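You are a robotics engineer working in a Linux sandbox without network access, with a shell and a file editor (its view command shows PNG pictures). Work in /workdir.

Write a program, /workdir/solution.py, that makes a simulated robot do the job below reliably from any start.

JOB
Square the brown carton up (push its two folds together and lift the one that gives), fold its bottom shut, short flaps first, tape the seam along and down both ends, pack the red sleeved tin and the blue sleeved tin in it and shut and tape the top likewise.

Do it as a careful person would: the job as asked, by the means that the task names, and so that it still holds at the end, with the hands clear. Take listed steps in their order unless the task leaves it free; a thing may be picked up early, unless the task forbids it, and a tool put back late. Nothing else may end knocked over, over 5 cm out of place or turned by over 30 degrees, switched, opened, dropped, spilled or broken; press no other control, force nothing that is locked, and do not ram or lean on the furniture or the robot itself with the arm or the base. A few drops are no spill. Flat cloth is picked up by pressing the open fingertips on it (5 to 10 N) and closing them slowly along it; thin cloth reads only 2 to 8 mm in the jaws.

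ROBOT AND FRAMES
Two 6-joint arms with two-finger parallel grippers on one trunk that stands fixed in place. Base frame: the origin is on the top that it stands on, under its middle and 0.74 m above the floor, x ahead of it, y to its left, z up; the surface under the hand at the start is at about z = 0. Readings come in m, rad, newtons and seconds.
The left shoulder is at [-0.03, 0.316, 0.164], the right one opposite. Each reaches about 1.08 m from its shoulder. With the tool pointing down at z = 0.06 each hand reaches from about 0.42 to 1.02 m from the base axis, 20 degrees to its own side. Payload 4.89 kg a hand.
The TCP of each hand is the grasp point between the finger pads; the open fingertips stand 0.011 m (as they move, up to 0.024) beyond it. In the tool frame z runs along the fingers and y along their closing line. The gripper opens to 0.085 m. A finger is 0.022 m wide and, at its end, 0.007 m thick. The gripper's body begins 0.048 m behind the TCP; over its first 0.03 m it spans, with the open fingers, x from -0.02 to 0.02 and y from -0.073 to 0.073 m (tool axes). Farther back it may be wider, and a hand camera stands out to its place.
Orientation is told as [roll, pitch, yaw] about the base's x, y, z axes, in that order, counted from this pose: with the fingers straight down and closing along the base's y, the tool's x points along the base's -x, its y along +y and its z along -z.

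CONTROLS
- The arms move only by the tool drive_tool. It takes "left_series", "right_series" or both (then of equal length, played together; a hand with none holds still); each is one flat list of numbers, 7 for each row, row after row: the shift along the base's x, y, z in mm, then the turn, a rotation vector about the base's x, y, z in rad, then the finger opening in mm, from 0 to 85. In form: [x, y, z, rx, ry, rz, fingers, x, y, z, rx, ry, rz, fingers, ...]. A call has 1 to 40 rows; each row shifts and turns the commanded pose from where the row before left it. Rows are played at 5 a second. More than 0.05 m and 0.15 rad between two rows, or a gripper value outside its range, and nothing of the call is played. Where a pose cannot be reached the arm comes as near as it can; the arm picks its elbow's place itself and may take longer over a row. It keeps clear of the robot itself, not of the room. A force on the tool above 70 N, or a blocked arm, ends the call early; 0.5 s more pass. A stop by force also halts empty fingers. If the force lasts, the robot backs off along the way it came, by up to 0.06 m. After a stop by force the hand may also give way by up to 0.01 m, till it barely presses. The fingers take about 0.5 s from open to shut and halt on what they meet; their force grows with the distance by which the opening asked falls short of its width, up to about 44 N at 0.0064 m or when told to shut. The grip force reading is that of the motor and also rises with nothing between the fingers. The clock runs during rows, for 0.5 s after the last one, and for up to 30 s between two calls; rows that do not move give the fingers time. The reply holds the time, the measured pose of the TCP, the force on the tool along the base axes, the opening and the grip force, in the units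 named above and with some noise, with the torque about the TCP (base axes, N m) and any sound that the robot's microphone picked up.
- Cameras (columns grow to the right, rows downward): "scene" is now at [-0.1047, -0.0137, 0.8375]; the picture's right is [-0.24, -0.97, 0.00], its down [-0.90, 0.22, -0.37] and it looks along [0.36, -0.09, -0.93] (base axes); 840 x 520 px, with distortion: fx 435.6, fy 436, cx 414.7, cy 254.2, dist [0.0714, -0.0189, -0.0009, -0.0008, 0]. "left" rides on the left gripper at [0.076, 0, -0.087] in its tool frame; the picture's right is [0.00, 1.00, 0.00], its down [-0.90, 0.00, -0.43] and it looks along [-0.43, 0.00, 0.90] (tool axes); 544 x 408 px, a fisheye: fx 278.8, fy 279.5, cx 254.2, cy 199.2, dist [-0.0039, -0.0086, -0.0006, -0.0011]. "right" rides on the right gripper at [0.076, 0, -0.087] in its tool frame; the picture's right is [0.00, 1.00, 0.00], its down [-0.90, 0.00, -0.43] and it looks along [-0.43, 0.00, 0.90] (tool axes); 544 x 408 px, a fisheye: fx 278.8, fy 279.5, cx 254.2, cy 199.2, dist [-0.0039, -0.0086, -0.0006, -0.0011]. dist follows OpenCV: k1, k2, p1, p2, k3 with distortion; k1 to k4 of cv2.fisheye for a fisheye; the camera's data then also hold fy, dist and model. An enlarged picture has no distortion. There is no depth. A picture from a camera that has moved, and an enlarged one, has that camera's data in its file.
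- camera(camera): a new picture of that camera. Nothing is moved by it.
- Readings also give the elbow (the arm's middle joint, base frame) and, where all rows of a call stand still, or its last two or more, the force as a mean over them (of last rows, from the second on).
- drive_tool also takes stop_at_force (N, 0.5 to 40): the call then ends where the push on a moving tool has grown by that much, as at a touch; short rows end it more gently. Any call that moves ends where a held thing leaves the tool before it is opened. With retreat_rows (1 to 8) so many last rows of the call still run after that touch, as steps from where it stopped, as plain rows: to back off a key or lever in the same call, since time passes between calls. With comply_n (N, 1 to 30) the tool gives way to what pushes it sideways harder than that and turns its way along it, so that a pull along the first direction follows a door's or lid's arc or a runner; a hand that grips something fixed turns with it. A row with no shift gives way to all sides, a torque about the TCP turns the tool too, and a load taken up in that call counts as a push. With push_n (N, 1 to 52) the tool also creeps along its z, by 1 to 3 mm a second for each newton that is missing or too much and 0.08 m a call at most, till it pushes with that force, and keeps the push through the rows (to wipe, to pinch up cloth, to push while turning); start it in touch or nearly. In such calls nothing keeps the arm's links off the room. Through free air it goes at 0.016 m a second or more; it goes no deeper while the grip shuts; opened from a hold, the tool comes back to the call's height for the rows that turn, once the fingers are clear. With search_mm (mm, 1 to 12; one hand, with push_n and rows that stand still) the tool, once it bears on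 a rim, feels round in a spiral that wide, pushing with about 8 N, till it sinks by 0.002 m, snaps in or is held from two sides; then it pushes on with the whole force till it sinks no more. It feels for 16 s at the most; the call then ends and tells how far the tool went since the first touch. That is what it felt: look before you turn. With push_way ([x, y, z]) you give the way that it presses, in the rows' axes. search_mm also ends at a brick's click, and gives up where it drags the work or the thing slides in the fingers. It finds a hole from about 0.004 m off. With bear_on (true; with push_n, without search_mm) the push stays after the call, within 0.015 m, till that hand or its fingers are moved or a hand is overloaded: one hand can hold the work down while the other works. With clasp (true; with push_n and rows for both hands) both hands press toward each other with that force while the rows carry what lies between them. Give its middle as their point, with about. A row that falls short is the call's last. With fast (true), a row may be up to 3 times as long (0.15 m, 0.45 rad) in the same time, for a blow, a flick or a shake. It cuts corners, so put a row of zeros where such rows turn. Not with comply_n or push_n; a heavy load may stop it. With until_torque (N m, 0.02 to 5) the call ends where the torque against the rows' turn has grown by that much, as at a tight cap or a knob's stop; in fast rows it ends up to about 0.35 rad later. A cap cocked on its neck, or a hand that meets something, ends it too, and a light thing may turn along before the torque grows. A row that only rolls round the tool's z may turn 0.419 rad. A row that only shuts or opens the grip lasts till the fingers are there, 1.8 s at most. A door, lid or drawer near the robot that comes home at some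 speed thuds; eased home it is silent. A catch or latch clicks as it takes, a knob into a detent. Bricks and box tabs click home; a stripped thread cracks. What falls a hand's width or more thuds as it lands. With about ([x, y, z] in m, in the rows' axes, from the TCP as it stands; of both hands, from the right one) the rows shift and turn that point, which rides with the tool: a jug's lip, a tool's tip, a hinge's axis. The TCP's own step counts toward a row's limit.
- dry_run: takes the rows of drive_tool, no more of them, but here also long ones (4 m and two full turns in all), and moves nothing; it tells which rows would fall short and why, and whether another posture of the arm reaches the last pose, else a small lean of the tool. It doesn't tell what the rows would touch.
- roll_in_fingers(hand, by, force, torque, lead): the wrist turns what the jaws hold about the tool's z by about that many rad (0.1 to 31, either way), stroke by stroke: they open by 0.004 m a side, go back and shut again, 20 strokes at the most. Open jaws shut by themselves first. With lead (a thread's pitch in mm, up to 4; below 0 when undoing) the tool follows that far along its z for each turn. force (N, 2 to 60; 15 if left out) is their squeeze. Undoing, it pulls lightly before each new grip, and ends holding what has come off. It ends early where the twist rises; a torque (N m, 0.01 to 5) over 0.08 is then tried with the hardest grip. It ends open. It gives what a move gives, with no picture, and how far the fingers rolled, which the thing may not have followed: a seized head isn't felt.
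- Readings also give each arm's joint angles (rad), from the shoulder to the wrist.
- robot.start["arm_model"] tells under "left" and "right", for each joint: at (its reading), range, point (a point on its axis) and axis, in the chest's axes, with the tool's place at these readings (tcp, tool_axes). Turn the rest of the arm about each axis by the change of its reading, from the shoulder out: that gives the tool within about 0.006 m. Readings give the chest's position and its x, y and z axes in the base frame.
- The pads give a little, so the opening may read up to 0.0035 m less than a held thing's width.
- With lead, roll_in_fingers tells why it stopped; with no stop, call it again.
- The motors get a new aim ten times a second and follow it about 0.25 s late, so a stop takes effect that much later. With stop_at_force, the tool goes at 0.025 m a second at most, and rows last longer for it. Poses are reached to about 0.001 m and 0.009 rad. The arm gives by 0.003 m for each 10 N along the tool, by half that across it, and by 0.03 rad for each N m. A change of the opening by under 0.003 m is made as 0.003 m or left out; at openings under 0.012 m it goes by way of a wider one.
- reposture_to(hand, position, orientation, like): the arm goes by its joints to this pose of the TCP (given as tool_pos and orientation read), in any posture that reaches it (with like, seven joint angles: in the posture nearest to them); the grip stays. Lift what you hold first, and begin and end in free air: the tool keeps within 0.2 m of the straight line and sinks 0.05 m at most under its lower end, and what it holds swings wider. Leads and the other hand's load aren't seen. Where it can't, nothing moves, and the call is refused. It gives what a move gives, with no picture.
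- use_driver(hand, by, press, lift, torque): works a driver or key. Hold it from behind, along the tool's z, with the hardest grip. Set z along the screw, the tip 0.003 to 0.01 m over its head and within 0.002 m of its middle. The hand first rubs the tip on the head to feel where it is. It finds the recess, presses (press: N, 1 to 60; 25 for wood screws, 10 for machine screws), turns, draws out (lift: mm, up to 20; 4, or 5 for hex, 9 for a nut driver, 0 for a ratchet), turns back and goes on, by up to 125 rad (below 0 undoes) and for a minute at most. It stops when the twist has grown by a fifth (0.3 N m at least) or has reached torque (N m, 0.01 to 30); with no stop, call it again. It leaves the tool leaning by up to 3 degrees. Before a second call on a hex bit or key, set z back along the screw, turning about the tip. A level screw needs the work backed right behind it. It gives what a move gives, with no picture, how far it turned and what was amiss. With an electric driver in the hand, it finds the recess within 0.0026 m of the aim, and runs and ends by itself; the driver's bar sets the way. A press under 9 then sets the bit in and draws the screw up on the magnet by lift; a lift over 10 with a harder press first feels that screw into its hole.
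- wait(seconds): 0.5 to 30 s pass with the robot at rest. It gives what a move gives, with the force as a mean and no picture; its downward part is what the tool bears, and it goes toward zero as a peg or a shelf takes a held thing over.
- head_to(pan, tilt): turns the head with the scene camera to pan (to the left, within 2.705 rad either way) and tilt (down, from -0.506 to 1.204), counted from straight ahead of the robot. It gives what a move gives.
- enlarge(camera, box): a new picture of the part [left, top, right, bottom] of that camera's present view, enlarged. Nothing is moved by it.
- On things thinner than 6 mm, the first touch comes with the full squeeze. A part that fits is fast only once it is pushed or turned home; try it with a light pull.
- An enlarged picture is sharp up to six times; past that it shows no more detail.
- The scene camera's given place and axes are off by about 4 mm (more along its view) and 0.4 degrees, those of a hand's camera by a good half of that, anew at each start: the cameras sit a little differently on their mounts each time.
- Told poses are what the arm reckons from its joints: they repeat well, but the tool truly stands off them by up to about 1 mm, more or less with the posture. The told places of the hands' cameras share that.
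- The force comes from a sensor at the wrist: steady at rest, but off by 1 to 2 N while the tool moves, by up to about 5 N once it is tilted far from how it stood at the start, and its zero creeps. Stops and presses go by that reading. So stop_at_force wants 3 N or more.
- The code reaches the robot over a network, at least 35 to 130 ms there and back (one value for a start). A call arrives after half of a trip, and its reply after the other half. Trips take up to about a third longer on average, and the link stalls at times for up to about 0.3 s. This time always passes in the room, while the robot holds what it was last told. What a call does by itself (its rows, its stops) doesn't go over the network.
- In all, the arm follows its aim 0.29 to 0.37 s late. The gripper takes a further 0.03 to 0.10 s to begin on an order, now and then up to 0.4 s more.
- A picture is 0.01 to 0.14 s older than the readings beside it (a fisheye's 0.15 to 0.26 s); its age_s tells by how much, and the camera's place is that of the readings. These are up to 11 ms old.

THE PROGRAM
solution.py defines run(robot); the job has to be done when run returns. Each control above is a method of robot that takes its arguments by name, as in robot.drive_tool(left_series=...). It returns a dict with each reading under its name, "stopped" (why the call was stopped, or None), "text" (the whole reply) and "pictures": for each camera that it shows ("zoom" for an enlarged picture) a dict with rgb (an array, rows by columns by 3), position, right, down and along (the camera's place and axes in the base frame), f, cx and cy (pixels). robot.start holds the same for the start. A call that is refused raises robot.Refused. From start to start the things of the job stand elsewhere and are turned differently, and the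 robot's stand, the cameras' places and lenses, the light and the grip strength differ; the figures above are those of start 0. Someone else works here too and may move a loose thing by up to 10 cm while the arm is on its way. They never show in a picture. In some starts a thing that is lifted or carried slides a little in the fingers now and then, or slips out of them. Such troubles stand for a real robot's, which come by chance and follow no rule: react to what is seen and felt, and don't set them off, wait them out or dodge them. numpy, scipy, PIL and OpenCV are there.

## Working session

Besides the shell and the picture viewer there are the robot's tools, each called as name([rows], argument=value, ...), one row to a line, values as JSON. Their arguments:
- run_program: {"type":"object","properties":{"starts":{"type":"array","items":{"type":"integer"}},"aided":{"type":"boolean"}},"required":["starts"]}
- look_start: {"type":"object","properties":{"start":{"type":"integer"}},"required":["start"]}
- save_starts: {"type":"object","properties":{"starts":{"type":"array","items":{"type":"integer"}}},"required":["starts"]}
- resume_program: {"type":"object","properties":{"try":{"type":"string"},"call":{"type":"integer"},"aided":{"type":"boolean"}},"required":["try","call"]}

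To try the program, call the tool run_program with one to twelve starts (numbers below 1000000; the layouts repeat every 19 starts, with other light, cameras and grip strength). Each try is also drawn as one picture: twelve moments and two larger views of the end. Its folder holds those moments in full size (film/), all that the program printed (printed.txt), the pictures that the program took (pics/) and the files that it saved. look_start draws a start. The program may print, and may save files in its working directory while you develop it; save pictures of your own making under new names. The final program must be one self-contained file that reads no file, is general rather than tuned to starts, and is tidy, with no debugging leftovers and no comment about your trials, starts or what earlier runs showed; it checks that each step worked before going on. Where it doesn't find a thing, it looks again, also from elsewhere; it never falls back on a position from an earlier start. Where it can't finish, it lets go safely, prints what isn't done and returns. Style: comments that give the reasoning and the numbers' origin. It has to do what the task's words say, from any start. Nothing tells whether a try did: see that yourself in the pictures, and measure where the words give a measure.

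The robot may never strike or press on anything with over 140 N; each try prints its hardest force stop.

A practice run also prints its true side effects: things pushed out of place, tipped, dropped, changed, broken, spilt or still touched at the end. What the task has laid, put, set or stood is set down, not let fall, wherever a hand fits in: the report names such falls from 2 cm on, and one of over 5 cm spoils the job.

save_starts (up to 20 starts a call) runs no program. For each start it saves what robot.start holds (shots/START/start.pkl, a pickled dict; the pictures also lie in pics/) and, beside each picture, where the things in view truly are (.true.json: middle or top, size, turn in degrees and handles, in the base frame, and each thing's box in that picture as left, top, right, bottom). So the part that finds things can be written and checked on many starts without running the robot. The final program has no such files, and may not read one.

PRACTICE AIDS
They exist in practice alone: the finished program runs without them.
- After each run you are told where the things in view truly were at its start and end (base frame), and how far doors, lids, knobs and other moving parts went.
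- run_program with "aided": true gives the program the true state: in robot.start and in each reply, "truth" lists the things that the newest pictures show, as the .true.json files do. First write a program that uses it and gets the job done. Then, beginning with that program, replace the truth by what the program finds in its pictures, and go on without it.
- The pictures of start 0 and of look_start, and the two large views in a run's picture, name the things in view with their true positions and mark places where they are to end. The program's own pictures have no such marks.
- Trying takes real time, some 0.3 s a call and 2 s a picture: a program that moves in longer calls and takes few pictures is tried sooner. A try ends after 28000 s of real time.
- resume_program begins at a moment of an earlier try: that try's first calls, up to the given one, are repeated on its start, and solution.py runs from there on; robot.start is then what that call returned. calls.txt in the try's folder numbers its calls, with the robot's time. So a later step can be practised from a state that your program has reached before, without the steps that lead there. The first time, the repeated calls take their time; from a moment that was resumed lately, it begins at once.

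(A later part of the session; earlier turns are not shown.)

```bash
cd /workdir; sed -n 330,571p src/e_job.py; cat dev/kmock.py dev/lay.py
```

```text
            for side, lean, camera in product((1, -1), (0, 15, -15, 30, -30), (1, -1)):
                grip = pose([0, side * (INNER[1] + CARD / 2), rim - 0.012], leaning(X, lean, camera * X))
                way = [blend(ground, site, share) @ grip for share in sweep(0, 1, 0.25)]
                moves.append(Move([drawn_back(way[0], 0.06), *way, drawn_back(way[-1], 0.06)]))
            poses = cell.choose(self.left, moves, 0.04, work="box").poses
            cell.travel(self.left, poses[0], 0.04)
            cell.drive({self.left: poses[1:2]}, 0.008, guard=6)
            cell.grip(self.left, 0.012)
            cell.grip(self.left, SHUT)
            cell.drive({self.left: poses[2:-1]}, 0.01, 0.06)
            cell.grip(self.left, 0.03)
            cell.drive({self.left: poses[-1:]}, 0.02)
            self.set_box(Box(site @ inverse(ground) @ self.box.frame, self.box.shut))
            self.look_at_box()
        raise Trouble("could not slide the box to the taping site")

    # ---- flaps

    def fold_short_flaps(self):
        """Both hands fold a short flap each, so that their pushes cancel. The flaps spring back to about 70 degrees."""
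        cell, ground, top = self.cell, self.box.ground(), self.box.top()
        cell.blocks["box"] = self.box.body(*[([0, side * INNER[1], top], [INNER[0], CARD, FLAP]) for side in (1, -1)])

        def folding(outward):
            hinge, moves = outward * INNER[0] + Z * (top - 2 * CARD), []
            for lean, aside, camera in product((20, 10, 30), (0, 10, -10), (1, -1)):
                rotation = turn(X, aside) @ leaning(outward, lean, camera * outward)
                poses = [flap_hand(ground, hinge, outward, rotation, angle) for angle in (-20, *sweep(0, 120, 10), 90, 50)]
                moves.append(Move([raised(poses[0], 0.05), *poses, raised(poses[-1], 0.06)]))
            return moves

        pair = cell.choose_pair(folding(X), SHUT, folding(-X), SHUT, "box")
        cell.blocks["box"] = self.box.solid()
        cell.travel_both(pair, SHUT, SHUT)
        cell.drive({arm: move.poses[1:2] for arm, move in pair.items()}, 0.008, guard=6)
        cell.drive({arm: move.poses[2:-3] for arm, move in pair.items()}, 0.006)
        cell.wait(2)
        cell.drive({arm: move.poses[-3:] for arm, move in pair.items()}, 0.015)

    def fold_long_flaps(self):
        """Fold the long flaps over the short ones; they spring back to about 50 degrees.

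        A long flap would jam on the edge of a short one that stands up, so the right hand holds both
        short flaps down until the first long one covers them. The left then holds that one shut.
        """
        cell, left, right, ground, top = self.cell, self.left, self.right, self.box.ground(), self.box.top()

        def folding(outward, radius):
            hinge, moves = outward * INNER[1] + Z * (top - CARD), []
            for lean, aside, camera in product((35, 25, 45), (0, 20, -20), (outward, -outward, X, -X)):
                rotation = turn(Y, aside) @ leaning(outward, lean, camera)
                poses = [flap_hand(ground, hinge, outward, rotation, angle, radius) for angle in (-25, *sweep(0, 90, 10), 60, 30)]
                moves.append(Move([pose(ground[:3, :3] @ outward * 0.03 + Z * 0.03) @ poses[0], *poses, raised(poses[-1], 0.06)]))
            return moves

        holds = [ground @ touching(np.array([0, -0.035, top - CARD]), leaning(-Y, lean, camera * Y), OPEN, -Z)
                 for lean, camera in product((5, 10, 0), (-1, 1))]
        cell.blocks["box"] = self.box.body(([0, -INNER[1], top], [INNER[0], CARD, FLAP]))
        pair = cell.choose_pair(folding(Y, 0.05), SHUT, [Move([raised(hold, 0.11), hold]) for hold in holds], OPEN, "box")
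        first, (above, hold) = pair[left].poses, pair[right].poses
        cell.blocks["box"] = self.box.body()
        holder = cell.rate(left, [Move(first[-5:])], SHUT, work="box")[0]
        second = cell.choose(right, folding(-Y, 0.055), SHUT, work="box", beside=holder).poses
        cell.blocks["box"] = self.box.solid()
        cell.travel_both(pair, SHUT, OPEN)
        unloaded = left.force
        cell.drive({right: [raised(hold, 0.04)]}, 0.02)
        cell.drive({right: [raised(hold, -0.003)]}, 0.005, guard=15)
        cell.drive({left: first[1:2]}, 0.02)
        cell.drive({left: first[2:-3]}, 0.005, guard=15)
        cell.press(left, -Z, 8, 0.0003, unloaded)
        cell.drive({right: [above]}, 0.02)
        left.engaged = True
        cell.travel(right, second[0], SHUT)
        left.engaged = False
        cell.drive({right: second[1:2]}, 0.02)
        cell.drive({right: second[2:-3]}, 0.005, guard=15)
        cell.wait(2)
        cell.drive({left: first[-3:], right: second[-3:]}, 0.015)
        cell.blocks["box"] = self.box.body(([0, 0, top], [INNER[0], 0.04, 0.05]))

    # ---- tape

    def fetch_gun(self):
        """The right hand lays the gun beside the box with its handle towards the left arm."""
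        cell = self.cell
        cell.blocks["reserved"] = [(self.taping_site, np.array([0.14, 0.11, 0.01]))]
        spots = np.array([on_table(*spot) for spot in product(sweep(0.24, 0.42, 0.02), sweep(-0.5, -0.25, 0.025), (-70, -50, -90, -30))])
        spots = spots[self.floor_room(spots, GUN_BALLS[:, :3] * (X + Y), ["gun"]) > 0.05]
        del cell.blocks["reserved"]
        left_room = np.min([cell.rate(self.left, [Move(self.reaching(spot, grip)) for spot in spots], 0.05, work="gun")[1]
                            for grip in TAPING_GRIPS[:1]], 0)
        spots = spots[left_room > 0.01]
        spots = spots[np.argsort(-norm(spots[:, :3, 3] - self.taping_site[:3, 3]))]
        home = self.places["gun"]
        moves = [Move(self.reaching(home, grip) + self.reaching(spot, grip), spot) for grip in FETCH_GRIPS for spot in spots]
        spot = cell.choose(self.right, moves, 0.05, work="gun").way
        grip = self.pick(self.right, "gun", FETCH_GRIPS, lambda grip: self.reaching(spot, grip))
        self.gun_home = raised(self.right.aim, -0.05) @ inverse(grip)
        self.put(self.right, "gun", grip, spot)

    def return_gun(self):
        grip = self.pick(self.right, "gun", FETCH_GRIPS, lambda grip: self.reaching(self.gun_home, grip))
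        self.put(self.right, "gun", grip, self.gun_home)

    def tape(self):
        """One strip up the near end wall, along the seam and down the far end wall, cut there."""
        cell, left, right, top = self.cell, self.left, self.right, self.box.top()
        ground, roof = self.box.ground(), cell.blocks["box"]
        wall, over = OUTER[0] + ROLLER_RADIUS, top + ROLLER_RADIUS

        def holding(places, yaws):
            """The open right hand across the seam, a fingertip on each long flap."""
            holds = [ground @ touching(np.array([at, 0, top]), turn(Z, yaw) @ leaning(X, lean, camera * X), 0.065, -Z)
                     for at, yaw, lean, camera in product(places, yaws, (40, 25, 55, 10), (1, -1))]
            return [Move([raised(hold, 0.07), hold]) for hold in holds]

        cell.blocks["box"] = self.box.body()
        for grip in TAPING_GRIPS:
            taper, room = cell.rate(left, [Move([ground @ gun @ grip for gun in taping_outline(top)])], HANDLE_WIDTH, load_of("gun", grip), "box")
            try:
                ahead = cell.choose(right, holding((0.05, 0.07, 0.03), (-20, -35, 0, -50)), 0.065, work="box", beside=taper[0, :5]).poses
                behind = cell.choose(right, holding((-0.075, -0.06), (180, 165, 195, 150, 210)), 0.065, work="box", beside=taper[0, 5:]).poses
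            except Trouble:
                continue
            if room[0] > 0:
                break
        else:
            raise Trouble("the arms have no room to tape the box")
        cell.blocks["box"] = roof
        spot = self.places["gun"]
        self.pick(left, "gun", [grip])

        def tool(along, height, tilt, push=0 * Z):
            """The tool pose for the roller there, advanced by as much as arm and grip give under `push`."""
            gun = ground @ gun_pose(along, height, tilt)
            lever, push = apply(gun, ROLLER) - apply(gun, grip[:3, 3]), ground[:3, :3] @ push
            return pose(0.00022 * push + 0.04 * np.cross(np.cross(lever, push), lever)) @ gun @ grip

        def roller():
            return apply(inverse(ground) @ left.tool @ inverse(grip), ROLLER)

        def hold_down(poses):
            left.engaged = True
            cell.travel(right, poses[0], 0.065)
            left.engaged = False
            unloaded = right.force
            cell.drive({right: [raised(poses[1], 0.002)]}, 0.008)
            cell.press(right, -Z, 16, 0.0003, unloaded)

        along = ground[:3, 0]
        cell.travel(left, tool(-wall - 0.03, top - LEG, START_TILT))
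        hold_down(ahead)
        unloaded = left.force
        cell.drive({left: [tool(-wall, top - LEG, START_TILT)]}, 0.006)
        cell.press(left, along, 4.5, 0.0014, unloaded)
        ground = ground @ pose(X * (roller()[0] + wall))   # where the wall was felt
        cell.drive({left: [tool(-wall, top - 0.006, START_TILT, 4.5 * X)]}, 0.005)
        cell.drive({left: [tool(-wall + 0.009, over + 0.003, START_TILT), tool(-0.095, over + 0.003, START_TILT)]}, 0.003)
        cell.press(left, -Z, 8, 0.0003, unloaded)
        grip = pose(X * (over - roller()[2])) @ grip if False else pose(-X * (roller()[2] - over)) @ grip
        cell.drive({left: [tool(-0.07, over, START_TILT + 5, -8 * Z)]}, 0.005)
        cell.drive({right: ahead[:1]}, 0.02)
        cell.fold_back(right)
        cell.drive({left: [tool(at, over, tilt, -8 * Z) for at, tilt in zip(sweep(-0.05, 0.06, 0.02), np.linspace(15, 40, 7))]}, 0.007)
        cell.blocks["box"] = self.box.body()
        hold_down(behind)
        # Pushed down on the edge, the roller would wedge there and shove the box, so it goes round it free.
        cell.drive({left: [tool(0.098, over, END_TILT, -6 * Z), tool(wall - 0.007, over - 0.003, END_TILT),
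                           tool(wall + 0.001, over - 0.009, END_TILT), tool(wall + 0.002, top - 0.014, END_TILT)]}, 0.004)
        cell.press(left, -along, 4.5, 0.001, unloaded)
        wall = roller()[0]
        cell.drive({left: [tool(wall, top - LEG, END_TILT, -4.5 * X)]}, 0.005)
        for tilt in sweep(44, CUT_TILT, 2):   # standing the gun up brings its blade to the tape
            cell.heard = ""
            cell.drive({left: [tool(wall, top - LEG, tilt, -4.5 * X)]}, 0.005, 0.03)
            if "snap" in cell.heard:
                break
        cell.drive({left: [tool(wall + 0.03, top - LEG, tilt)]}, 0.008)
        cell.drive({right: behind[:1]}, 0.02)
        self.set_box(Box(self.box.frame, self.box.shut + (round(self.box.frame[2, 2]),)))
        self.put(left, "gun", grip, spot)
        self.look_at_box()

    # ---- packing

    def pack(self, name, side):
        """Lay a tin lengthwise in one half of the box.

        The knuckles are nearly as wide as the box, so the hand goes in upright along its middle and
        then swings about them. The hand sits 2 cm off the middle, to leave room for its camera.
        """
        cell, left, ground = self.cell, self.left, self.box.ground()
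        floor, rim = 2 * CARD, self.box.top() - CARD + FLAP
        swing, knuckles = 15, 0.095
        moves = []
        for camera in (1, -1):
            upright = ground @ pose(-0.02 * camera * X + Z * floor) @ tin_grip(0, camera)
            about = ground @ pose(Z * (upright[2, 3] + knuckles))
            swung = raised(about @ pose(0 * Z, turn(X, side * swing)) @ inverse(about) @ upright, 0.004)
            moves.append(Move([raised(upright, rim + 0.02), raised(upright, 0.05), raised(swung, 0.046), swung]))
        cell.blocks["box"] = self.box.walls()
        above, inside, aside, down = cell.choose(left, moves, 2 * TIN[1], work="box").poses
        cell.blocks["box"] = self.box.solid()
        self.pick(left, name, UPRIGHT_TIN_GRIPS)
        cell.travel(left, above)
        cell.drive({left: [inside, aside]}, 0.008, 0.05, guard=8)
        cell.drive({left: [down]}, 0.005, guard=12)
        cell.grip(left, left.width + 0.008)
        left.load = NO_LOAD
        cell.drive({left: [aside, inside, above]}, 0.015, 0.08)
        self.look_at_box()

    # ---- the whole

    def shut_and_tape(self):
        self.steer()
        self.fold_short_flaps()
        self.fold_long_flaps()
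        self.tape()

    def stand_bottom_up(self):
        self.roll(X, (-1,), self.box.frame[:3, 3])

    def turn_over(self):
        sense = self.roll(Y, (1, -1), self.taping_site[:3, 3])
        self.roll(Y, (sense,), self.taping_site[:3, 3])

    def steps(self):
        return [("find the things", self.survey), ("plan", self.plan_sites), ("clear a place", self.park_tins), ("slide the carton there", self.drag_carton),
                ("square the carton", self.square), ("stand it bottom up", self.stand_bottom_up), ("steer", self.steer),
                ("fetch the gun", self.fetch_gun), ("shut and tape the bottom", self.shut_and_tape),
                ("turn the box over", self.turn_over), ("steer", self.steer), ("pack the red tin", lambda: self.pack("red tin", 1)),
                ("pack the blue tin", lambda: self.pack("blue tin", -1)), ("shut and tape the top", self.shut_and_tape),
                ("put the gun back", self.return_gun)]


def run(robot):
    job = Job(robot)
    for what, step in job.steps():
        print("step:", what)
        step()
# kinematic mock of the whole job on true layouts: kmock.py K [K..]
import sys,time,pickle,io,contextlib,traceback
sys.path.insert(0,'/workdir/dev')
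import lay, xlib
src=''.join(open('/workdir/src/'+f).read() for f in('a_geo.py','b_arm.py','c_things.py','e_job.py'))
S=type(sys)('S'); exec(compile(src,'SRC','exec'),S.__dict__); import numpy as np
open('/tmp/SRC.py','w').write(src)
def true_map(k):
    dy,dx,th,B=lay.layout(k)
    P=np.stack(list(np.meshgrid(*[S.MAP_LOW[i]+S.MAP_STEP*np.arange(S.MAP_SHAPE[i]) for i in(0,1)],indexing='ij'))+[np.zeros(S.MAP_SHAPE)+0.003],-1)
    d=np.min([xlib.sdf(P,*b) for n,b in B.items()]+[P[...,1]-(dy-0.8),P[...,0]+0.12-dx],0)
    return np.maximum(d,0),{n:[B[n]] for n in('leaf','leaf2','wall')},th
class Rob:
    def __init__(s,k):
        s.d=pickle.load(open(f'/workdir/shots/{k}/start.pkl','rb')); s.t=0; s.n=0; s.low=[]
        s.q={h:xlib.qof(s.d,h) for h in('left','right')}; s.M={h:xlib.fk(h,s.q[h]) for h in s.q}; s.w={h:0.085 for h in s.q}; s.start=s.reply(); s.held={}
    def reply(s):
        r=dict(s.d,text='',stopped=None,heard='snap')
        for h in s.q: r[h+'_tool_pos']=list(s.M[h][:3,3]); r[h+'_orientation']=xlib.rpy(s.M[h]); r[h+'_joint angles']=xlib.q7(s.q[h]); r[h+'_grip_width']=s.w[h]
        return r
    def drive_tool(s,left_series=None,right_series=None,**kw):
        ser={h:np.reshape(v,(-1,7)) for h,v in(('left',left_series),('right',right_series)) if v is not None}; s.n+=1; s.t+=0.6; worst=(9,)
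        for i in range(len(list(ser.values())[0])):
            s.t+=max(0.2,max(np.linalg.norm(v[i,:3]) for v in ser.values())/25*('stop_at_force' in kw))
            for h,v in ser.items():
                assert np.linalg.norm(v[i,:3])<=50 and np.linalg.norm(v[i,3:6])<=0.15 and 0<=v[i,6]<=85,v[i]
                s.M[h]=xlib.T(s.M[h][:3,3]+v[i,:3]/1000,xlib.Rot.from_rotvec(v[i,3:6]).as_matrix()@s.M[h][:3,:3]); s.w[h]=max(v[i,6]/1000,s.held.get(h,0))
                if v[i,6]>0: s.held.pop(h,0)
                q=xlib.ik(h,s.M[h]); c=xlib.clear(h,q,s.q['left' if h=='right' else 'right'],s.w[h])
                if np.abs(q-s.q[h]).max()>0.7: c=(-0.4,'jump%d'%np.abs(q-s.q[h]).argmax())
                s.q[h]=q; worst=min(worst,c+(h,))
        if worst[0]<0: s.low.append((s.step,[f.name for f in traceback.extract_stack() if f.filename=='SRC'][-3:-1],worst))
        return s.reply()
    def wait(s,seconds): s.t+=seconds; return s.reply()
def go(k):
    rob=Rob(k); clutter,tall,th=true_map(k)
    class Eyes:
        def __init__(s,cell): s.cell=cell
        def rise(s):
            c=s.cell; c.blocks.update(tall); c.clutter=clutter
            c.drive({a:[S.raised(a.aim,0.42-a.aim[2,3])] for a in c.arms}); c.fold_back(*c.arms)
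        def survey(s):
            f=lambda n,d=0: S.on_table(*th[n][:2],th[n][2]+d)
            return {'carton':f('brown carton'),'gun':f('red tape gun'),'red tin':f('red sleeved tin',90),'blue tin':f('blue sleeved tin',90)}
        def loose_thing(s,name,place,arm): rob.held[arm.side]=0.022 if name=='gun' else 0.057; rob.keep=True; return place
        def flat_carton(s,p): return p
        def box(s,b): return b
    S.Eyes=Eyes; S.Cell.press=lambda *a: None
    if not hasattr(S.Cell,'grip0'): S.Cell.grip0=S.Cell.grip
    def grip(c,arm,op):
        if op==0 and traceback.extract_stack()[-2].name=='pick': rob.held[arm.side]=0.022 if arm.opening<0.06 else 0.057
        S.Cell.grip0(c,arm,op)
    S.Cell.grip=grip
    job=S.Job(rob); t0=time.time(); out=''
    try:
        for what,step in job.steps():
            rob.step=what; step()
            if what=='plan': out+=' W%s S%s'%(np.round(S.table_place(job.taping_site),2).tolist(),np.round(S.table_place(job.squaring_site),2).tolist())
            if what=='clear a place': out+=' tins%s'%[np.round(S.table_place(job.places[n]),2).tolist() for n in S.TINS]
            if what=='fetch the gun': out+=' gun%s'%np.round(S.table_place(job.places['gun']),2).tolist()
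        res='OK'
    except Exception as e:
        res='FAIL %s: %r %s'%(what,e,[(f.name,f.lineno) for f in traceback.extract_tb(e.__traceback__) if f.filename=='SRC'])
    print(k,res,'sim %.0f s %d calls cpu %.0f'%(rob.t,rob.n,time.time()-t0),out.replace(', ',','),rob.low[:4] or '',flush=True)
if __name__=='__main__':
    for k in sys.argv[1:]: go(int(k))
# true layouts for offline checks
import json,glob,sys
sys.path.insert(0,'/workdir/dev'); from xlib import *
DY={0:.05,1:.3,2:-.4,3:.15,4:0,5:0,6:-.05,7:0,8:0,9:.2,10:.3,11:0,12:.1,13:.05,14:.05,15:.1,16:.15,17:.1,18:.1}
def box(x0,x1,y0,y1,h): return T([(x0+x1)/2,(y0+y1)/2,0]),np.array([(x1-x0)/2,(y1-y0)/2,h])
def leaf(x,y,yaw):
    R=rot(Z,rad(yaw+90)); f=np.array([x,y,0])-R@[0.0965,0,0]; R2=R@rot(Y,rad(27))
    return T(f+R2@[0.02,0,0.1485],R2),np.array([0.02,0.21,0.1485])
def layout(k):
    dy=DY[k]; dx=-0.05 if k in(0,6,13,14) else 0; th={}
    for f in glob.glob(f'/workdir/shots/{k}/pics/*.true.json'):
        for t in json.load(open(f))['things']:
            if 'centre' in t and 'yaw' in t and not(t['name']=='leaflet' and t['centre'][1]>dy): th[t['name']]=(*t['centre'][:2],t['yaw'])
    extra={1:{'red tape gun':(0.229,-0.25,-18)},2:{'brown carton':(0.16,-0.64,-44),'leaflet':(0.59,-0.70,-90)},6:{'brown carton':(0.1,-0.24,-7)},
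      8:{'red tape gun':(0.25,-0.62,10)},9:{'red tape gun':(0.33,-0.43,15)},10:{'red tape gun':(0.27,-0.33,0)},12:{'red tape gun':(0.25,-0.5,0)},15:{'red tape gun':(0.25,-0.52,0)},16:{'red tape gun':(0.25,-0.47,0)}}
    for n,v in extra.get(k,{}).items(): th.setdefault(n,v)
    B={'leaf':leaf(*th['leaflet']),'leaf2':leaf(0.6+dx,dy+0.45,-90),'wall':(T([0.82+dx,0,0.5]),np.array([0.1,2,1])),'nuts':box(0.17+dx,0.35+dx,dy+0.075,dy+0.23,0.047),
       'handles':box(0.37+dx,0.475+dx,dy+0.092,dy+0.2,0.02),'blocks':box(0.22+dx,0.49+dx,dy+0.25,dy+0.9,0.06),'pies':box(0.565+dx,0.67+dx,dy-0.045,dy+0.18,0.045),'pie':box(0.57+dx,0.67+dx,dy-0.75,dy-0.65,0.045)}
    return dy,dx,th,B
```

View /workdir/start0/pics/000_scene.png

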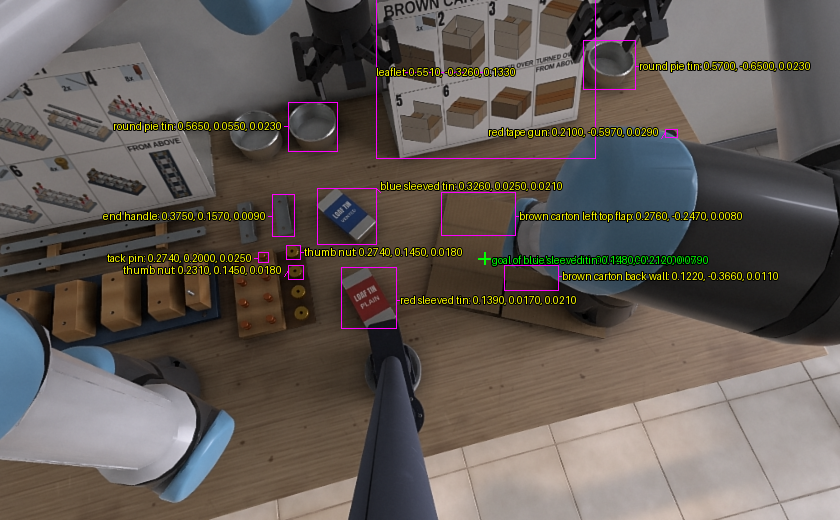

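```bash
cd /workdir; cat dev/xlib.py | sed -n 1,200p
```

```text
import numpy as np, cv2, time
from scipy.spatial.transform import Rotation as Rot
np.set_printoptions(precision=4,suppress=True,linewidth=200)
R0=np.diag([-1.,1.,-1.]); Z=np.array([0,0,1.]); X=np.array([1.,0,0]); Y=np.array([0,1.,0])
rad=np.radians
def unit(v): v=np.asarray(v,float); return v/np.linalg.norm(v)
def rot(axis,a): return Rot.from_rotvec(unit(axis)*a).as_matrix()
def T(p,R=np.eye(3)):
    M=np.eye(4); M[:3,:3]=R; M[:3,3]=p; return M
def inv(M): return T(-M[:3,:3].T@M[:3,3],M[:3,:3].T)
def ap(M,p): return np.asarray(p,float)@M[:3,:3].T+M[:3,3]
def frame(z,x):
    z=unit(z); x=unit(np.asarray(x,float)-z*(np.asarray(x,float)@z)); return np.column_stack([x,np.cross(z,x),z])
def down(yaw): return rot(Z,yaw)@R0
def lerp(A,B,s):
    w=Rot.from_matrix(B[:3,:3]@A[:3,:3].T).as_rotvec()
    return T(A[:3,3]+(B[:3,3]-A[:3,3])*s,Rot.from_rotvec(w*s).as_matrix()@A[:3,:3])
def gap(A,B): return np.linalg.norm(A[:3,3]-B[:3,3]),Rot.from_matrix(B[:3,:3]@A[:3,:3].T).magnitude()
class Bot:
    def __init__(s,robot):
        s.robot=robot; s.r=robot.start; s.truth={}; s.load={}; s.boxes={}
        if 'left_tool_pos' not in s.r: s.r=robot.wait(seconds=0.5)
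        s.note(s.r)
        s.cmd={h:s.pose(h) for h in('left','right')}
        s.grip={h:min(85,s.r[h+'_grip_width']*1000) for h in s.cmd}
        for h in s.cmd:
            if s.r[h+'_grip_force']>10 or s.grip[h]<2: s.grip[h]=0
    def note(s,r):
        if 'left_tool_pos' in r: s.r=r
        for t in r.get('truth',[]): s.truth[t['name']]=t
        return r
    def pose(s,h): return T(s.r[h+'_tool_pos'],Rot.from_euler('xyz',s.r[h+'_orientation']).as_matrix()@R0)
    def F(s,h): return np.array(s.r[h+'_wrist_force'])
    def rep(s,tag='',hs=('left','right')):
        o=tag+' t=%.0f'%s.r['time']
        for h in hs:
            o+=' |%s p%s F%s M%s w%.1f'%(h[0],np.round(np.array(s.r[h+'_tool_pos'])*1000).astype(int).tolist(),s.r[h+'_wrist_force'],s.r[h+'_wrist_torque'],s.r[h+'_grip_width']*1000)
        if s.r['stopped']: o+=' STOP '+str(s.r['stopped']).replace('stopped in ','').replace('the force on the tool changed by as much as was asked','force').split('; the commanded')[0]
        ex=[k for k in s.r if not k.startswith(('left_','right_','chest','head','time','text','stopped','pictures','truth','arm_model')) and 'joints allow' not in k]
        for k in ex: o+=' {%s: %s}'%(k,s.r[k])
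        print(o.replace(', ',','))
    def play(s,paths,grips=None,**kw):
        n=max(len(p) for p in paths.values()); grips=grips or {}
        s.grip.update(grips)
        for a in range(0,n,40):
            ser={}
            for h,p in paths.items():
                rows=[]
                for i in range(a,min(n,a+40)):
                    B=p[min(i,len(p)-1)];A=s.cmd[h]
                    rows+=list((B[:3,3]-A[:3,3])*1000)+list(Rot.from_matrix(B[:3,:3]@A[:3,:3].T).as_rotvec())+[s.grip[h]]
                    s.cmd[h]=B
                ser[h+'_series']=[float(x) for x in rows]
            r=s.note(s.robot.drive_tool(**ser,**kw))
            for h in paths:
                if h+' hand out of reach' in r['text']: print('REACH',[l for l in r['text'].split('\n') if 'out of reach' in l][0][-110:]); s.cmd[h]=s.pose(h)
            if r['stopped']:
                for h in paths: s.cmd[h]=s.pose(h)
                if 'limit' in r['stopped'] or 'block' in r['stopped']: s.rep('ABORT'); s.cam(); raise RuntimeError('stop')
                return r
        return r
    def go(s,left=None,right=None,step=0.04,turn=0.13,gl=None,gr=None,n=1,**kw):
        g={h:v for h,v in(('left',left),('right',right)) if v is not None}
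        gr_={h:v for h,v in(('left',gl),('right',gr)) if v is not None}
        for h in gr_: g.setdefault(h,s.cmd[h])
        g={h:(v if isinstance(v,list) else [v]) for h,v in g.items()}
        m=max(len(v) for v in g.values()); paths={h:[] for h in g}; cur=dict(s.cmd)
        for k in range(m):
            tg={h:v[min(k,len(v)-1)] for h,v in g.items()}
            N=n
            for h in g:
                d,a=gap(cur[h],tg[h]); N=max(N,int(np.ceil(d/step-1e-6)),int(np.ceil(a/turn-1e-6)))
            for h in g:
                paths[h]+=[lerp(cur[h],tg[h],(i+1)/N) for i in range(N)]; cur[h]=tg[h]
        return s.play(paths,gr_,**kw)
    def rep_to(s,h,M,flip):
        q=ik(h,M,flip); r=s.note(s.robot.reposture_to(hand=h,position=[float(x) for x in M[:3,3]],orientation=rpy(M),like=q7(q))); s.cmd[h]=M; return r
    def move(s,h,M,**k): return move(s,h,M,**k)
    def take(s,h,g): s.load[h]=np.c_[ap(inv(g),GUNB[:,:3]),GUNB[:,3]]
    def by(s,h,d): return T(d)@s.cmd[h]
    def wait(s,t=0.5): return s.note(s.robot.wait(seconds=t))
    def cam(s,c='scene'): return s.note(s.robot.camera(camera=c))['pictures'][c]
    def zoom(s,p,half=0.2,c='scene'):
        P=getattr(s,'sc',None)
        if P is None or c!='scene': P=s.cam(c)
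        if c=='scene': s.sc=P
        u=project(P,p); d=np.linalg.norm(np.asarray(p)-P['position']); k=P['f']*half/d
        H,W=P['rgb'].shape[:2]
        box=[max(0,u[0]-k*1.3),max(0,u[1]-k),min(W,u[0]+k*1.3),min(H,u[1]+k)]
        return s.note(s.robot.enlarge(camera=c,box=[int(b) for b in box]))['pictures']['zoom']
    def head(s,pan,tilt): s.sc=None; return s.note(s.robot.head_to(pan=pan,tilt=tilt))
    def carton(s,tag=''):
        print(tag,' '.join('%s=%.0f'%(''.join(w[0] for w in k.split()[2:4]),t['now']) for k,t in sorted(s.truth.items()) if 'now' in t),[v for k,v in s.truth.get('brown carton',{}).items() if k in('centre','yaw','tilt')])
        for k in [k for k in s.truth if 'carton' in k]: del s.truth[k]
def project(P,p):
    q=(np.asarray(p,float)-P['position'])@np.column_stack([P['right'],P['down'],P['along']])
    x,y,z=q[...,0],q[...,1],q[...,2]; m=P.get('model'); k=P.get('dist')
    if m=='fisheye':
        r=np.hypot(x,y)+1e-12; t=np.arctan2(r,z); td=t*(1+k[0]*t**2+k[1]*t**4+k[2]*t**6+k[3]*t**8); x,y=x/r*td,y/r*td
    else:
        x,y=x/z,y/z
        if m=='radial':
            r2=x*x+y*y; f=1+k[0]*r2+k[1]*r2**2+k[4]*r2**3
            x,y=x*f+2*k[2]*x*y+k[3]*(r2+2*x*x),y*f+k[2]*(r2+2*y*y)+2*k[3]*x*y
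    return np.stack([P['f']*x+P['cx'],P.get('fy',P['f'])*y+P['cy']],-1)
def ray(P,uv):
    uv=np.asarray(uv,float); x=(uv[...,0]-P['cx'])/P['f']; y=(uv[...,1]-P['cy'])/P.get('fy',P['f']); m=P.get('model');k=P.get('dist')
    if m=='fisheye':
        td=np.hypot(x,y)+1e-12;t=td.copy()
        for _ in range(8): t=td/(1+k[0]*t**2+k[1]*t**4+k[2]*t**6+k[3]*t**8)
        d=np.stack([x/td*np.sin(t),y/td*np.sin(t),np.cos(t)],-1)
    else:
        if m=='radial':
            x0,y0=x,y
            for _ in range(8):
                r2=x*x+y*y; f=1+k[0]*r2+k[1]*r2**2+k[4]*r2**3
                x,y=(x0-2*k[2]*x*y-k[3]*(r2+2*x*x))/f,(y0-k[2]*(r2+2*y*y)-2*k[3]*x*y)/f
        d=np.stack([x,y,np.ones_like(x)],-1); d=d/np.linalg.norm(d,axis=-1,keepdims=True)
    return d@np.array([P['right'],P['down'],P['along']])
def onplane(P,uv,z):
    d=ray(P,uv); return np.asarray(P['position'])+d*((z-P['position'][2])/d[...,2:3])
def loadpic(f):
    import json
    P=json.load(open(f.replace('.png','.json')))
    P={k:(np.array(v) if isinstance(v,list) else v) for k,v in P.items()}; P['rgb']=cv2.imread(f)[...,::-1].copy(); return P
def cframe(b):
    c=b.truth['brown carton']; a=rad(c['yaw'])
    u=np.array([np.cos(a),np.sin(a),0]); o=np.array(c['centre']); o[2]=0
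    return o,u,np.cross(Z,u)
def at(p,R,q): return T(np.asarray(p)-R@np.asarray(q,float),R)
def lean(d,a): return -Z*np.cos(a)+np.asarray(d)*np.sin(a)
CAMAX=unit([-0.431,0,0.902]); CAMP=np.array([0.076,0,-0.087])
def look(p,tg,Rn=R0):
    al=unit(np.asarray(tg)-p); a0=Rn@CAMAX; w=np.cross(a0,al); R=rot(w,np.arctan2(np.linalg.norm(w),a0@al))@Rn
    return at(p,R,CAMP)
MIR=np.diag([1.,-1,1,1]); BASE=np.array([0.06,-0.42,0.164])
QLO=np.array([-2.967,-1.658,0.035,-1.152,-2.967,-3.054]);QHI=np.array([2.967,1.955,2.862,4.765,2.967,3.054])
def fk(h,q):
    f=np.array([np.cos(q[0]),np.sin(q[0]),0]);l=np.cross(Z,f)
    e=BASE+0.007*l+0.425*(Z*np.cos(q[1])+f*np.sin(q[1])); w1=e+0.392*(Z*np.cos(q[1]+q[2])+f*np.sin(q[1]+q[2]))
    a=q[1]+q[2]-q[3]; d=f*np.cos(a)-Z*np.sin(a); n=-Z*np.cos(a)-f*np.sin(a); z=l*np.cos(q[4])+n*np.sin(q[4])
    x=rot(z,q[5])@-d; M=T(w1+0.127*l+0.1*d+0.242*z,np.column_stack([x,np.cross(z,x),z]))
    return MIR@M@MIR if h=='left' else M
def ik(h,M,flip=1):
    if h=='left': M=MIR@M@MIR
    z=M[:3,2];w=M[:3,3]-0.242*z-BASE;rho=np.hypot(w[0],w[1])
    if rho<0.135: return None
    q0=np.arctan2(w[1],w[0])-np.arcsin(0.134/rho); q0=(q0+np.pi)%(2*np.pi)-np.pi
    f=np.array([np.cos(q0),np.sin(q0),0]);l=np.cross(Z,f)
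    q4=flip*np.arccos(np.clip(z@l,-1,1)); n=(z-l*np.cos(q4))*flip; a=np.arctan2(-n@f,-n[2]); d=f*np.cos(a)-Z*np.sin(a)
    p=w-0.1*d; c=((p@f)**2+p[2]**2-0.425**2-0.392**2)/(2*0.425*0.392)
    if abs(c)>1: return None
    q2=np.arccos(c);q1=np.arctan2(p@f,p[2])-np.arctan2(0.392*np.sin(q2),0.425+0.392*c)
    q3=(q1+q2-a+1.335)%(2*np.pi)-1.335; q5=np.arctan2(np.cross(-d,M[:3,0])@z,-d@M[:3,0])
    return np.array([q0,q1,q2,q3,q4,q5])
def qof(r,h): q=r[h+'_joint angles']; return np.array(q[:2]+q[3:])
def q7(q): return [float(x) for x in(q[0],q[1],0,*q[2:])]
def rpy(M): return [float(x) for x in Rot.from_matrix(M[:3,:3]@R0).as_euler('xyz')]
def rect(P,G,x0,x1,y0,y1,s,grid,gam=1.0):
    xs=np.arange(x0,x1,s);ys=np.arange(y1,y0,-s); XX,YY=np.meshgrid(xs,ys)
    uv=project(P,ap(G,np.stack([XX,YY,XX*0],-1))).astype(np.float32)
    im=cv2.remap(P['rgb'][...,::-1].copy(),uv[...,0],uv[...,1],cv2.INTER_CUBIC); im=(255*(im/255.)**gam).astype(np.uint8)
    for x in np.arange(np.ceil(x0/grid)*grid,x1,grid):
        c=int(round((x-x0)/s)); im[::3,min(c,im.shape[1]-1)]=(255,255,0); cv2.putText(im,'%d'%round(x*1000),(c+2,12),0,0.35,(0,0,255),1)
    for y in np.arange(np.ceil(y0/grid)*grid,y1,grid):
        c=int(round((y1-y)/s)); im[min(c,im.shape[0]-1),::3]=(255,255,0); cv2.putText(im,'%d'%round(y*1000),(2,c-2),0,0.35,(0,0,255),1)
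    return im
NAMES=['base','shoulder','upper','elbow','fore','w1','w2','w3','links','fingers','camera','block']
def caps(h,q,op=0.085):
    f=np.array([np.cos(q[0]),np.sin(q[0]),0]);l=np.cross(Z,f); up=Z*np.cos(q[1])+f*np.sin(q[1]); fo=Z*np.cos(q[1]+q[2])+f*np.sin(q[1]+q[2])
    e=BASE+0.007*l+0.425*up; w1=e+0.392*fo
    a=q[1]+q[2]-q[3]; d=f*np.cos(a)-Z*np.sin(a); M=fk('right',q); z=M[:3,2]; p5=w1+0.127*l; w=p5+0.1*d
    C=[(BASE-Z*0.1,BASE+Z*0.02,0.06),(BASE+0.038*l,BASE+0.158*l,0.06),(BASE+0.138*l,BASE+0.138*l+0.4*up,0.05),(e+0.02*l,e+0.14*l,0.055),(e+0.01*fo,e+0.39*fo,0.038),
       (w1-0.02*l,w1+0.12*l,0.04),(p5-0.01*d,p5+0.11*d,0.04),(w-0.02*z,w+0.11*z,0.04),(ap(M,[0,-0.05,-0.05]),ap(M,[0,0.05,-0.05]),0.024),
       (ap(M,[0,-op/2-0.003,0.002]),ap(M,[0,op/2+0.003,0.002]),0.012),(ap(M,[0.05,0,-0.112]),ap(M,[0.083,0,-0.1]),0.02),(ap(M,[-0.04,0,-0.103]),ap(M,[-0.04,0,-0.103]),0.026)]
    A=np.array([c[0] for c in C]);B=np.array([c[1] for c in C]); r=np.array([c[2] for c in C])
    if h=='left': A=A*[1,-1,1];B=B*[1,-1,1]
    return A,B,r
def segd(A,B,C,D):
    u=(B-A)[:,None];v=(D-C)[None];w=A[:,None]-C[None]
    a=(u*u).sum(-1)+1e-12;b=(u*v).sum(-1);c=(v*v).sum(-1)+1e-12;d=(u*w).sum(-1);e=(v*w).sum(-1)
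    s=np.clip((b*e-c*d)/(a*c-b*b+1e-14),0,1);t=np.clip((b*s+e)/c,0,1);s=np.clip((b*t-d)/a,0,1)
    return np.linalg.norm(w+s[...,None]*u-t[...,None]*v,axis=-1)
ROLLER=np.array([0.141,-0.05,0.029])
def gunpose(p,s,phi):
    gx=-Z*np.cos(phi)-s*np.sin(phi); gy=-s*np.cos(phi)+Z*np.sin(phi)
    return at(p,np.column_stack([gx,gy,np.cross(gx,gy)]),ROLLER)
POST=(np.array([[0,0,0.1],[0,0,0.0],[0.05,0,0.09]]),np.array([[-0.12,0,0.8],[0,0,0.05],[-0.06,0,0.09]]),np.array([0.03,0.055,0.03]))
OWN=np.full((12,12),-9.)
for i in range(12):
    for j in range(i):
        if i>=5 and j<=2: OWN[i,j]=0.036 if i<8 else 0.032 if i==8 else 0.022
        elif (i>=7 and j in(3,4)) or (i==4 and j<=1): OWN[i,j]=0.03
def clear(h,q,qo=None,op=0.085):
    if q is None: return (-1,'reach')
    m=np.minimum(q-QLO,QHI-q)
    if m.min()<0: return (-0.5,'limit%d'%m.argmin())
    A,B,r=caps(h,q,op); res=[]
    D=segd(A,B,A,B)-r[:,None]-r[None]-OWN; i,j=np.unravel_index(D.argmin(),D.shape); res.append((D[i,j],NAMES[i]+'-'+NAMES[j]))
    D=segd(A,B,*POST[:2])-r[:,None]-POST[2]; i,j=np.unravel_index(D.argmin(),D.shape); res.append((D[i,j],NAMES[i]+'-post'))
```

```bash
cd /workdir; cat > /tmp/d1.py <<'E'
import sys; sys.path.insert(0,'/workdir/dev')
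import kmock, lay, numpy as np
S=kmock.S
for k in range(19):
    dy,dx,th,B=lay.layout(k)
    print(k,dy,dx,{n.replace('sleeved ',''):np.round(v,2).tolist() for n,v in th.items() if n in('brown carton','red tape gun','red sleeved tin','blue sleeved tin','leaflet')})
E
OMP_NUM_THREADS=1 python /tmp/d1.py
```

```text
0 0.05 -0.05 {'brown carton': [0.19, -0.23, -116.0], 'red tin': [0.14, 0.02, -73.0], 'blue tin': [0.33, 0.02, -56.0], 'leaflet': [0.55, -0.33, -90.0], 'red tape gun': [0.21, -0.6, -13.0]}
1 0.3 0 {'brown carton': [0.3, 0.1, -83.0], 'red tin': [0.22, 0.29, -137.0], 'blue tin': [0.44, 0.3, -126.0], 'leaflet': [0.58, -0.01, -95.0], 'red tape gun': [0.23, -0.25, -18.0]}
2 -0.4 0 {'red tin': [0.21, -0.41, -15.0], 'blue tin': [0.48, -0.46, -83.0], 'red tape gun': [0.27, -0.96, 17.0], 'brown carton': [0.16, -0.64, -44.0], 'leaflet': [0.59, -0.7, -90.0]}
3 0.15 0 {'brown carton': [0.2, -0.07, -111.0], 'red tin': [0.17, 0.12, 73.0], 'blue tin': [0.39, 0.06, -152.0], 'leaflet': [0.6, -0.19, -88.0], 'red tape gun': [0.3, -0.51, -11.0]}
4 0 0 {'brown carton': [0.21, -0.23, -58.0], 'red tin': [0.16, -0.04, 139.0], 'blue tin': [0.41, -0.0, -76.0], 'red tape gun': [0.26, -0.6, 30.0], 'leaflet': [0.57, -0.31, -89.0]}
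5 0 0 {'brown carton': [0.31, -0.27, -92.0], 'red tin': [0.3, -0.05, 4.0], 'blue tin': [0.43, 0.0, -70.0], 'leaflet': [0.53, -0.36, -91.0], 'red tape gun': [0.23, -0.58, -5.0]}
6 -0.05 -0.05 {'red tin': [0.2, -0.06, 18.0], 'blue tin': [0.43, -0.04, 35.0], 'leaflet': [0.54, -0.41, -88.0], 'red tape gun': [0.19, -0.61, 26.0], 'brown carton': [0.1, -0.24, -7.0]}
7 0 0 {'brown carton': [0.33, -0.22, -128.0], 'red tin': [0.11, -0.09, -79.0], 'blue tin': [0.42, -0.02, -165.0], 'leaflet': [0.59, -0.37, -91.0], 'red tape gun': [0.24, -0.63, 24.0]}
8 0 0 {'brown carton': [0.24, -0.27, -87.0], 'red tin': [0.12, -0.04, -175.0], 'blue tin': [0.31, -0.03, 39.0], 'leaflet': [0.58, -0.37, -88.0], 'red tape gun': [0.25, -0.62, 10.0]}
9 0.2 0 {'brown carton': [0.32, -0.07, -99.0], 'red tin': [0.17, 0.15, -48.0], 'blue tin': [0.37, 0.12, -124.0], 'leaflet': [0.59, -0.08, -91.0], 'red tape gun': [0.33, -0.43, 15.0]}
10 0.3 0 {'brown carton': [0.33, 0.02, -94.0], 'red tin': [0.18, 0.25, 105.0], 'blue tin': [0.4, 0.3, -60.0], 'leaflet': [0.58, -0.05, -88.0], 'red tape gun': [0.27, -0.33, 0.0]}
11 0 0 {'brown carton': [0.25, -0.29, -74.0], 'red tin': [0.23, -0.09, 29.0], 'blue tin': [0.4, -0.09, 72.0], 'leaflet': [0.59, -0.36, -90.0], 'red tape gun': [0.21, -0.61, -4.0]}
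12 0.1 0 {'brown carton': [0.24, -0.1, -81.0], 'red tin': [0.2, 0.09, -26.0], 'blue tin': [0.45, 0.07, 61.0], 'leaflet': [0.58, -0.24, -88.0], 'red tape gun': [0.25, -0.5, 0.0]}
13 0.05 -0.05 {'brown carton': [0.28, -0.22, -113.0], 'red tin': [0.18, 0.02, -172.0], 'blue tin': [0.43, 0.07, 66.0], 'leaflet': [0.52, -0.26, -98.0], 'red tape gun': [0.19, -0.59, -9.0]}
14 0.05 -0.05 {'brown carton': [0.17, -0.21, -86.0], 'red tin': [0.15, 0.01, -118.0], 'blue tin': [0.44, 0.02, 115.0], 'red tape gun': [0.22, -0.57, -10.0], 'leaflet': [0.52, -0.26, -87.0]}
15 0.1 0 {'brown carton': [0.21, -0.14, -101.0], 'red tin': [0.3, 0.08, 13.0], 'blue tin': [0.45, 0.09, -72.0], 'leaflet': [0.58, -0.18, -91.0], 'red tape gun': [0.25, -0.52, 0.0]}
16 0.15 0 {'brown carton': [0.25, -0.11, -103.0], 'red tin': [0.16, 0.12, -26.0], 'blue tin': [0.39, 0.12, 171.0], 'leaflet': [0.59, -0.15, -92.0], 'red tape gun': [0.25, -0.47, 0.0]}
17 0.1 0 {'brown carton': [0.16, -0.09, -81.0], 'red tin': [0.18, 0.09, 108.0], 'blue tin': [0.42, 0.07, -179.0], 'leaflet': [0.57, -0.27, -86.0], 'red tape gun': [0.28, -0.56, 15.0]}
18 0.1 0 {'brown carton': [0.2, -0.16, -62.0], 'red tin': [0.14, 0.05, -167.0], 'blue tin': [0.45, -0.02, -129.0], 'leaflet': [0.52, -0.32, -92.0], 'red tape gun': [0.25, -0.55, 2.0]}
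```

```bash
cd /workdir; cat > dev/draw.py <<'E'
# top-down drawing of a job's beliefs
import cv2, numpy as np
def draw(S,job,extra=(),s=0.0025):
    c=job.cell; xs=np.arange(0.75,-0.15,-s); ys=np.arange(0.6,-0.95,-s)
    XX,YY=np.meshgrid(xs,ys,indexing='ij'); P=np.stack([XX,YY,0*XX+0.004,0*XX],-1)
    r=c.room_at(P,skip=list(c.blocks)); im=np.full(XX.shape+(3,),255,np.uint8); im[r<=0]=(150,150,150)
    def px(p): return np.stack([(0.6-p[...,1])/s,(0.75-p[...,0])/s],-1).astype(np.int32)
    def blk(f,h,col,w=1):
        pts=S.apply(f,np.array([[a,b,c_] for a in(-1,1) for b in(-1,1) for c_ in(-1,1)])*h); cv2.polylines(im,[cv2.convexHull(px(pts))],True,col,w)
    for n,bs in c.blocks.items():
        for f,h in bs: blk(f,h,(0,0,220) if 'red' in n else (220,0,0) if 'blue' in n else (0,0,0),2)
    for f,h,col in extra: blk(f,np.array(h),col)
    for p in((0,0,0),(0.06,0.42,0),(0.06,-0.42,0)): cv2.circle(im,tuple(map(int,px(np.array(p,float)))),int(0.06/s),(90,90,90),1)
    return im
E
cat > /tmp/d2.py <<'E'
import sys; sys.path.insert(0,'/workdir/dev')
import kmock, lay, numpy as np, draw, cv2
S=kmock.S
ims=[]
for k in map(int,sys.argv[1:]):
    rob=kmock.Rob(k); clutter,tall,th=kmock.true_map(k)
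    S.Eyes=lambda c: None
    job=S.Job(rob); job.cell.clutter=clutter; job.cell.blocks.update(tall)
    f=lambda n,d=0: S.on_table(*th[n][:2],th[n][2]+d)
    for n,p in {'carton':f('brown carton'),'gun':f('red tape gun'),'red tin':f('red sleeved tin',90),'blue tin':f('blue sleeved tin',90)}.items(): job.set_place(n,p)
    ex=[]
    try: job.plan_sites()
    except Exception as e: print(k,repr(e))
    if hasattr(job,'taping_site'): ex.append((job.taping_site,[0.104,0.079,0],(0,160,0)))
    if hasattr(job,'squaring_site'): ex.append((job.squaring_site@S.pose([0.075,0,0]),[0.175,0.125,0],(200,0,200)))
    im=draw.draw(S,job,ex); cv2.putText(im,str(k),(5,25),0,0.8,(0,0,0),2); ims.append(im)
while len(ims)%2: ims.append(ims[0]*0)
cv2.imwrite('/workdir/v/a.png',np.vstack([np.hstack(ims[i:i+2]) for i in range(0,len(ims),2)]))
E
OMP_NUM_THREADS=1 python /tmp/d2.py 1 4 13 18
```

```text
1 ValueError('matmul: Input operand 1 has a mismatch in its core dimension 0, with gufunc signature (n?,k),(k,m?)->(n?,m?) (size 0 is different from 4)')
```

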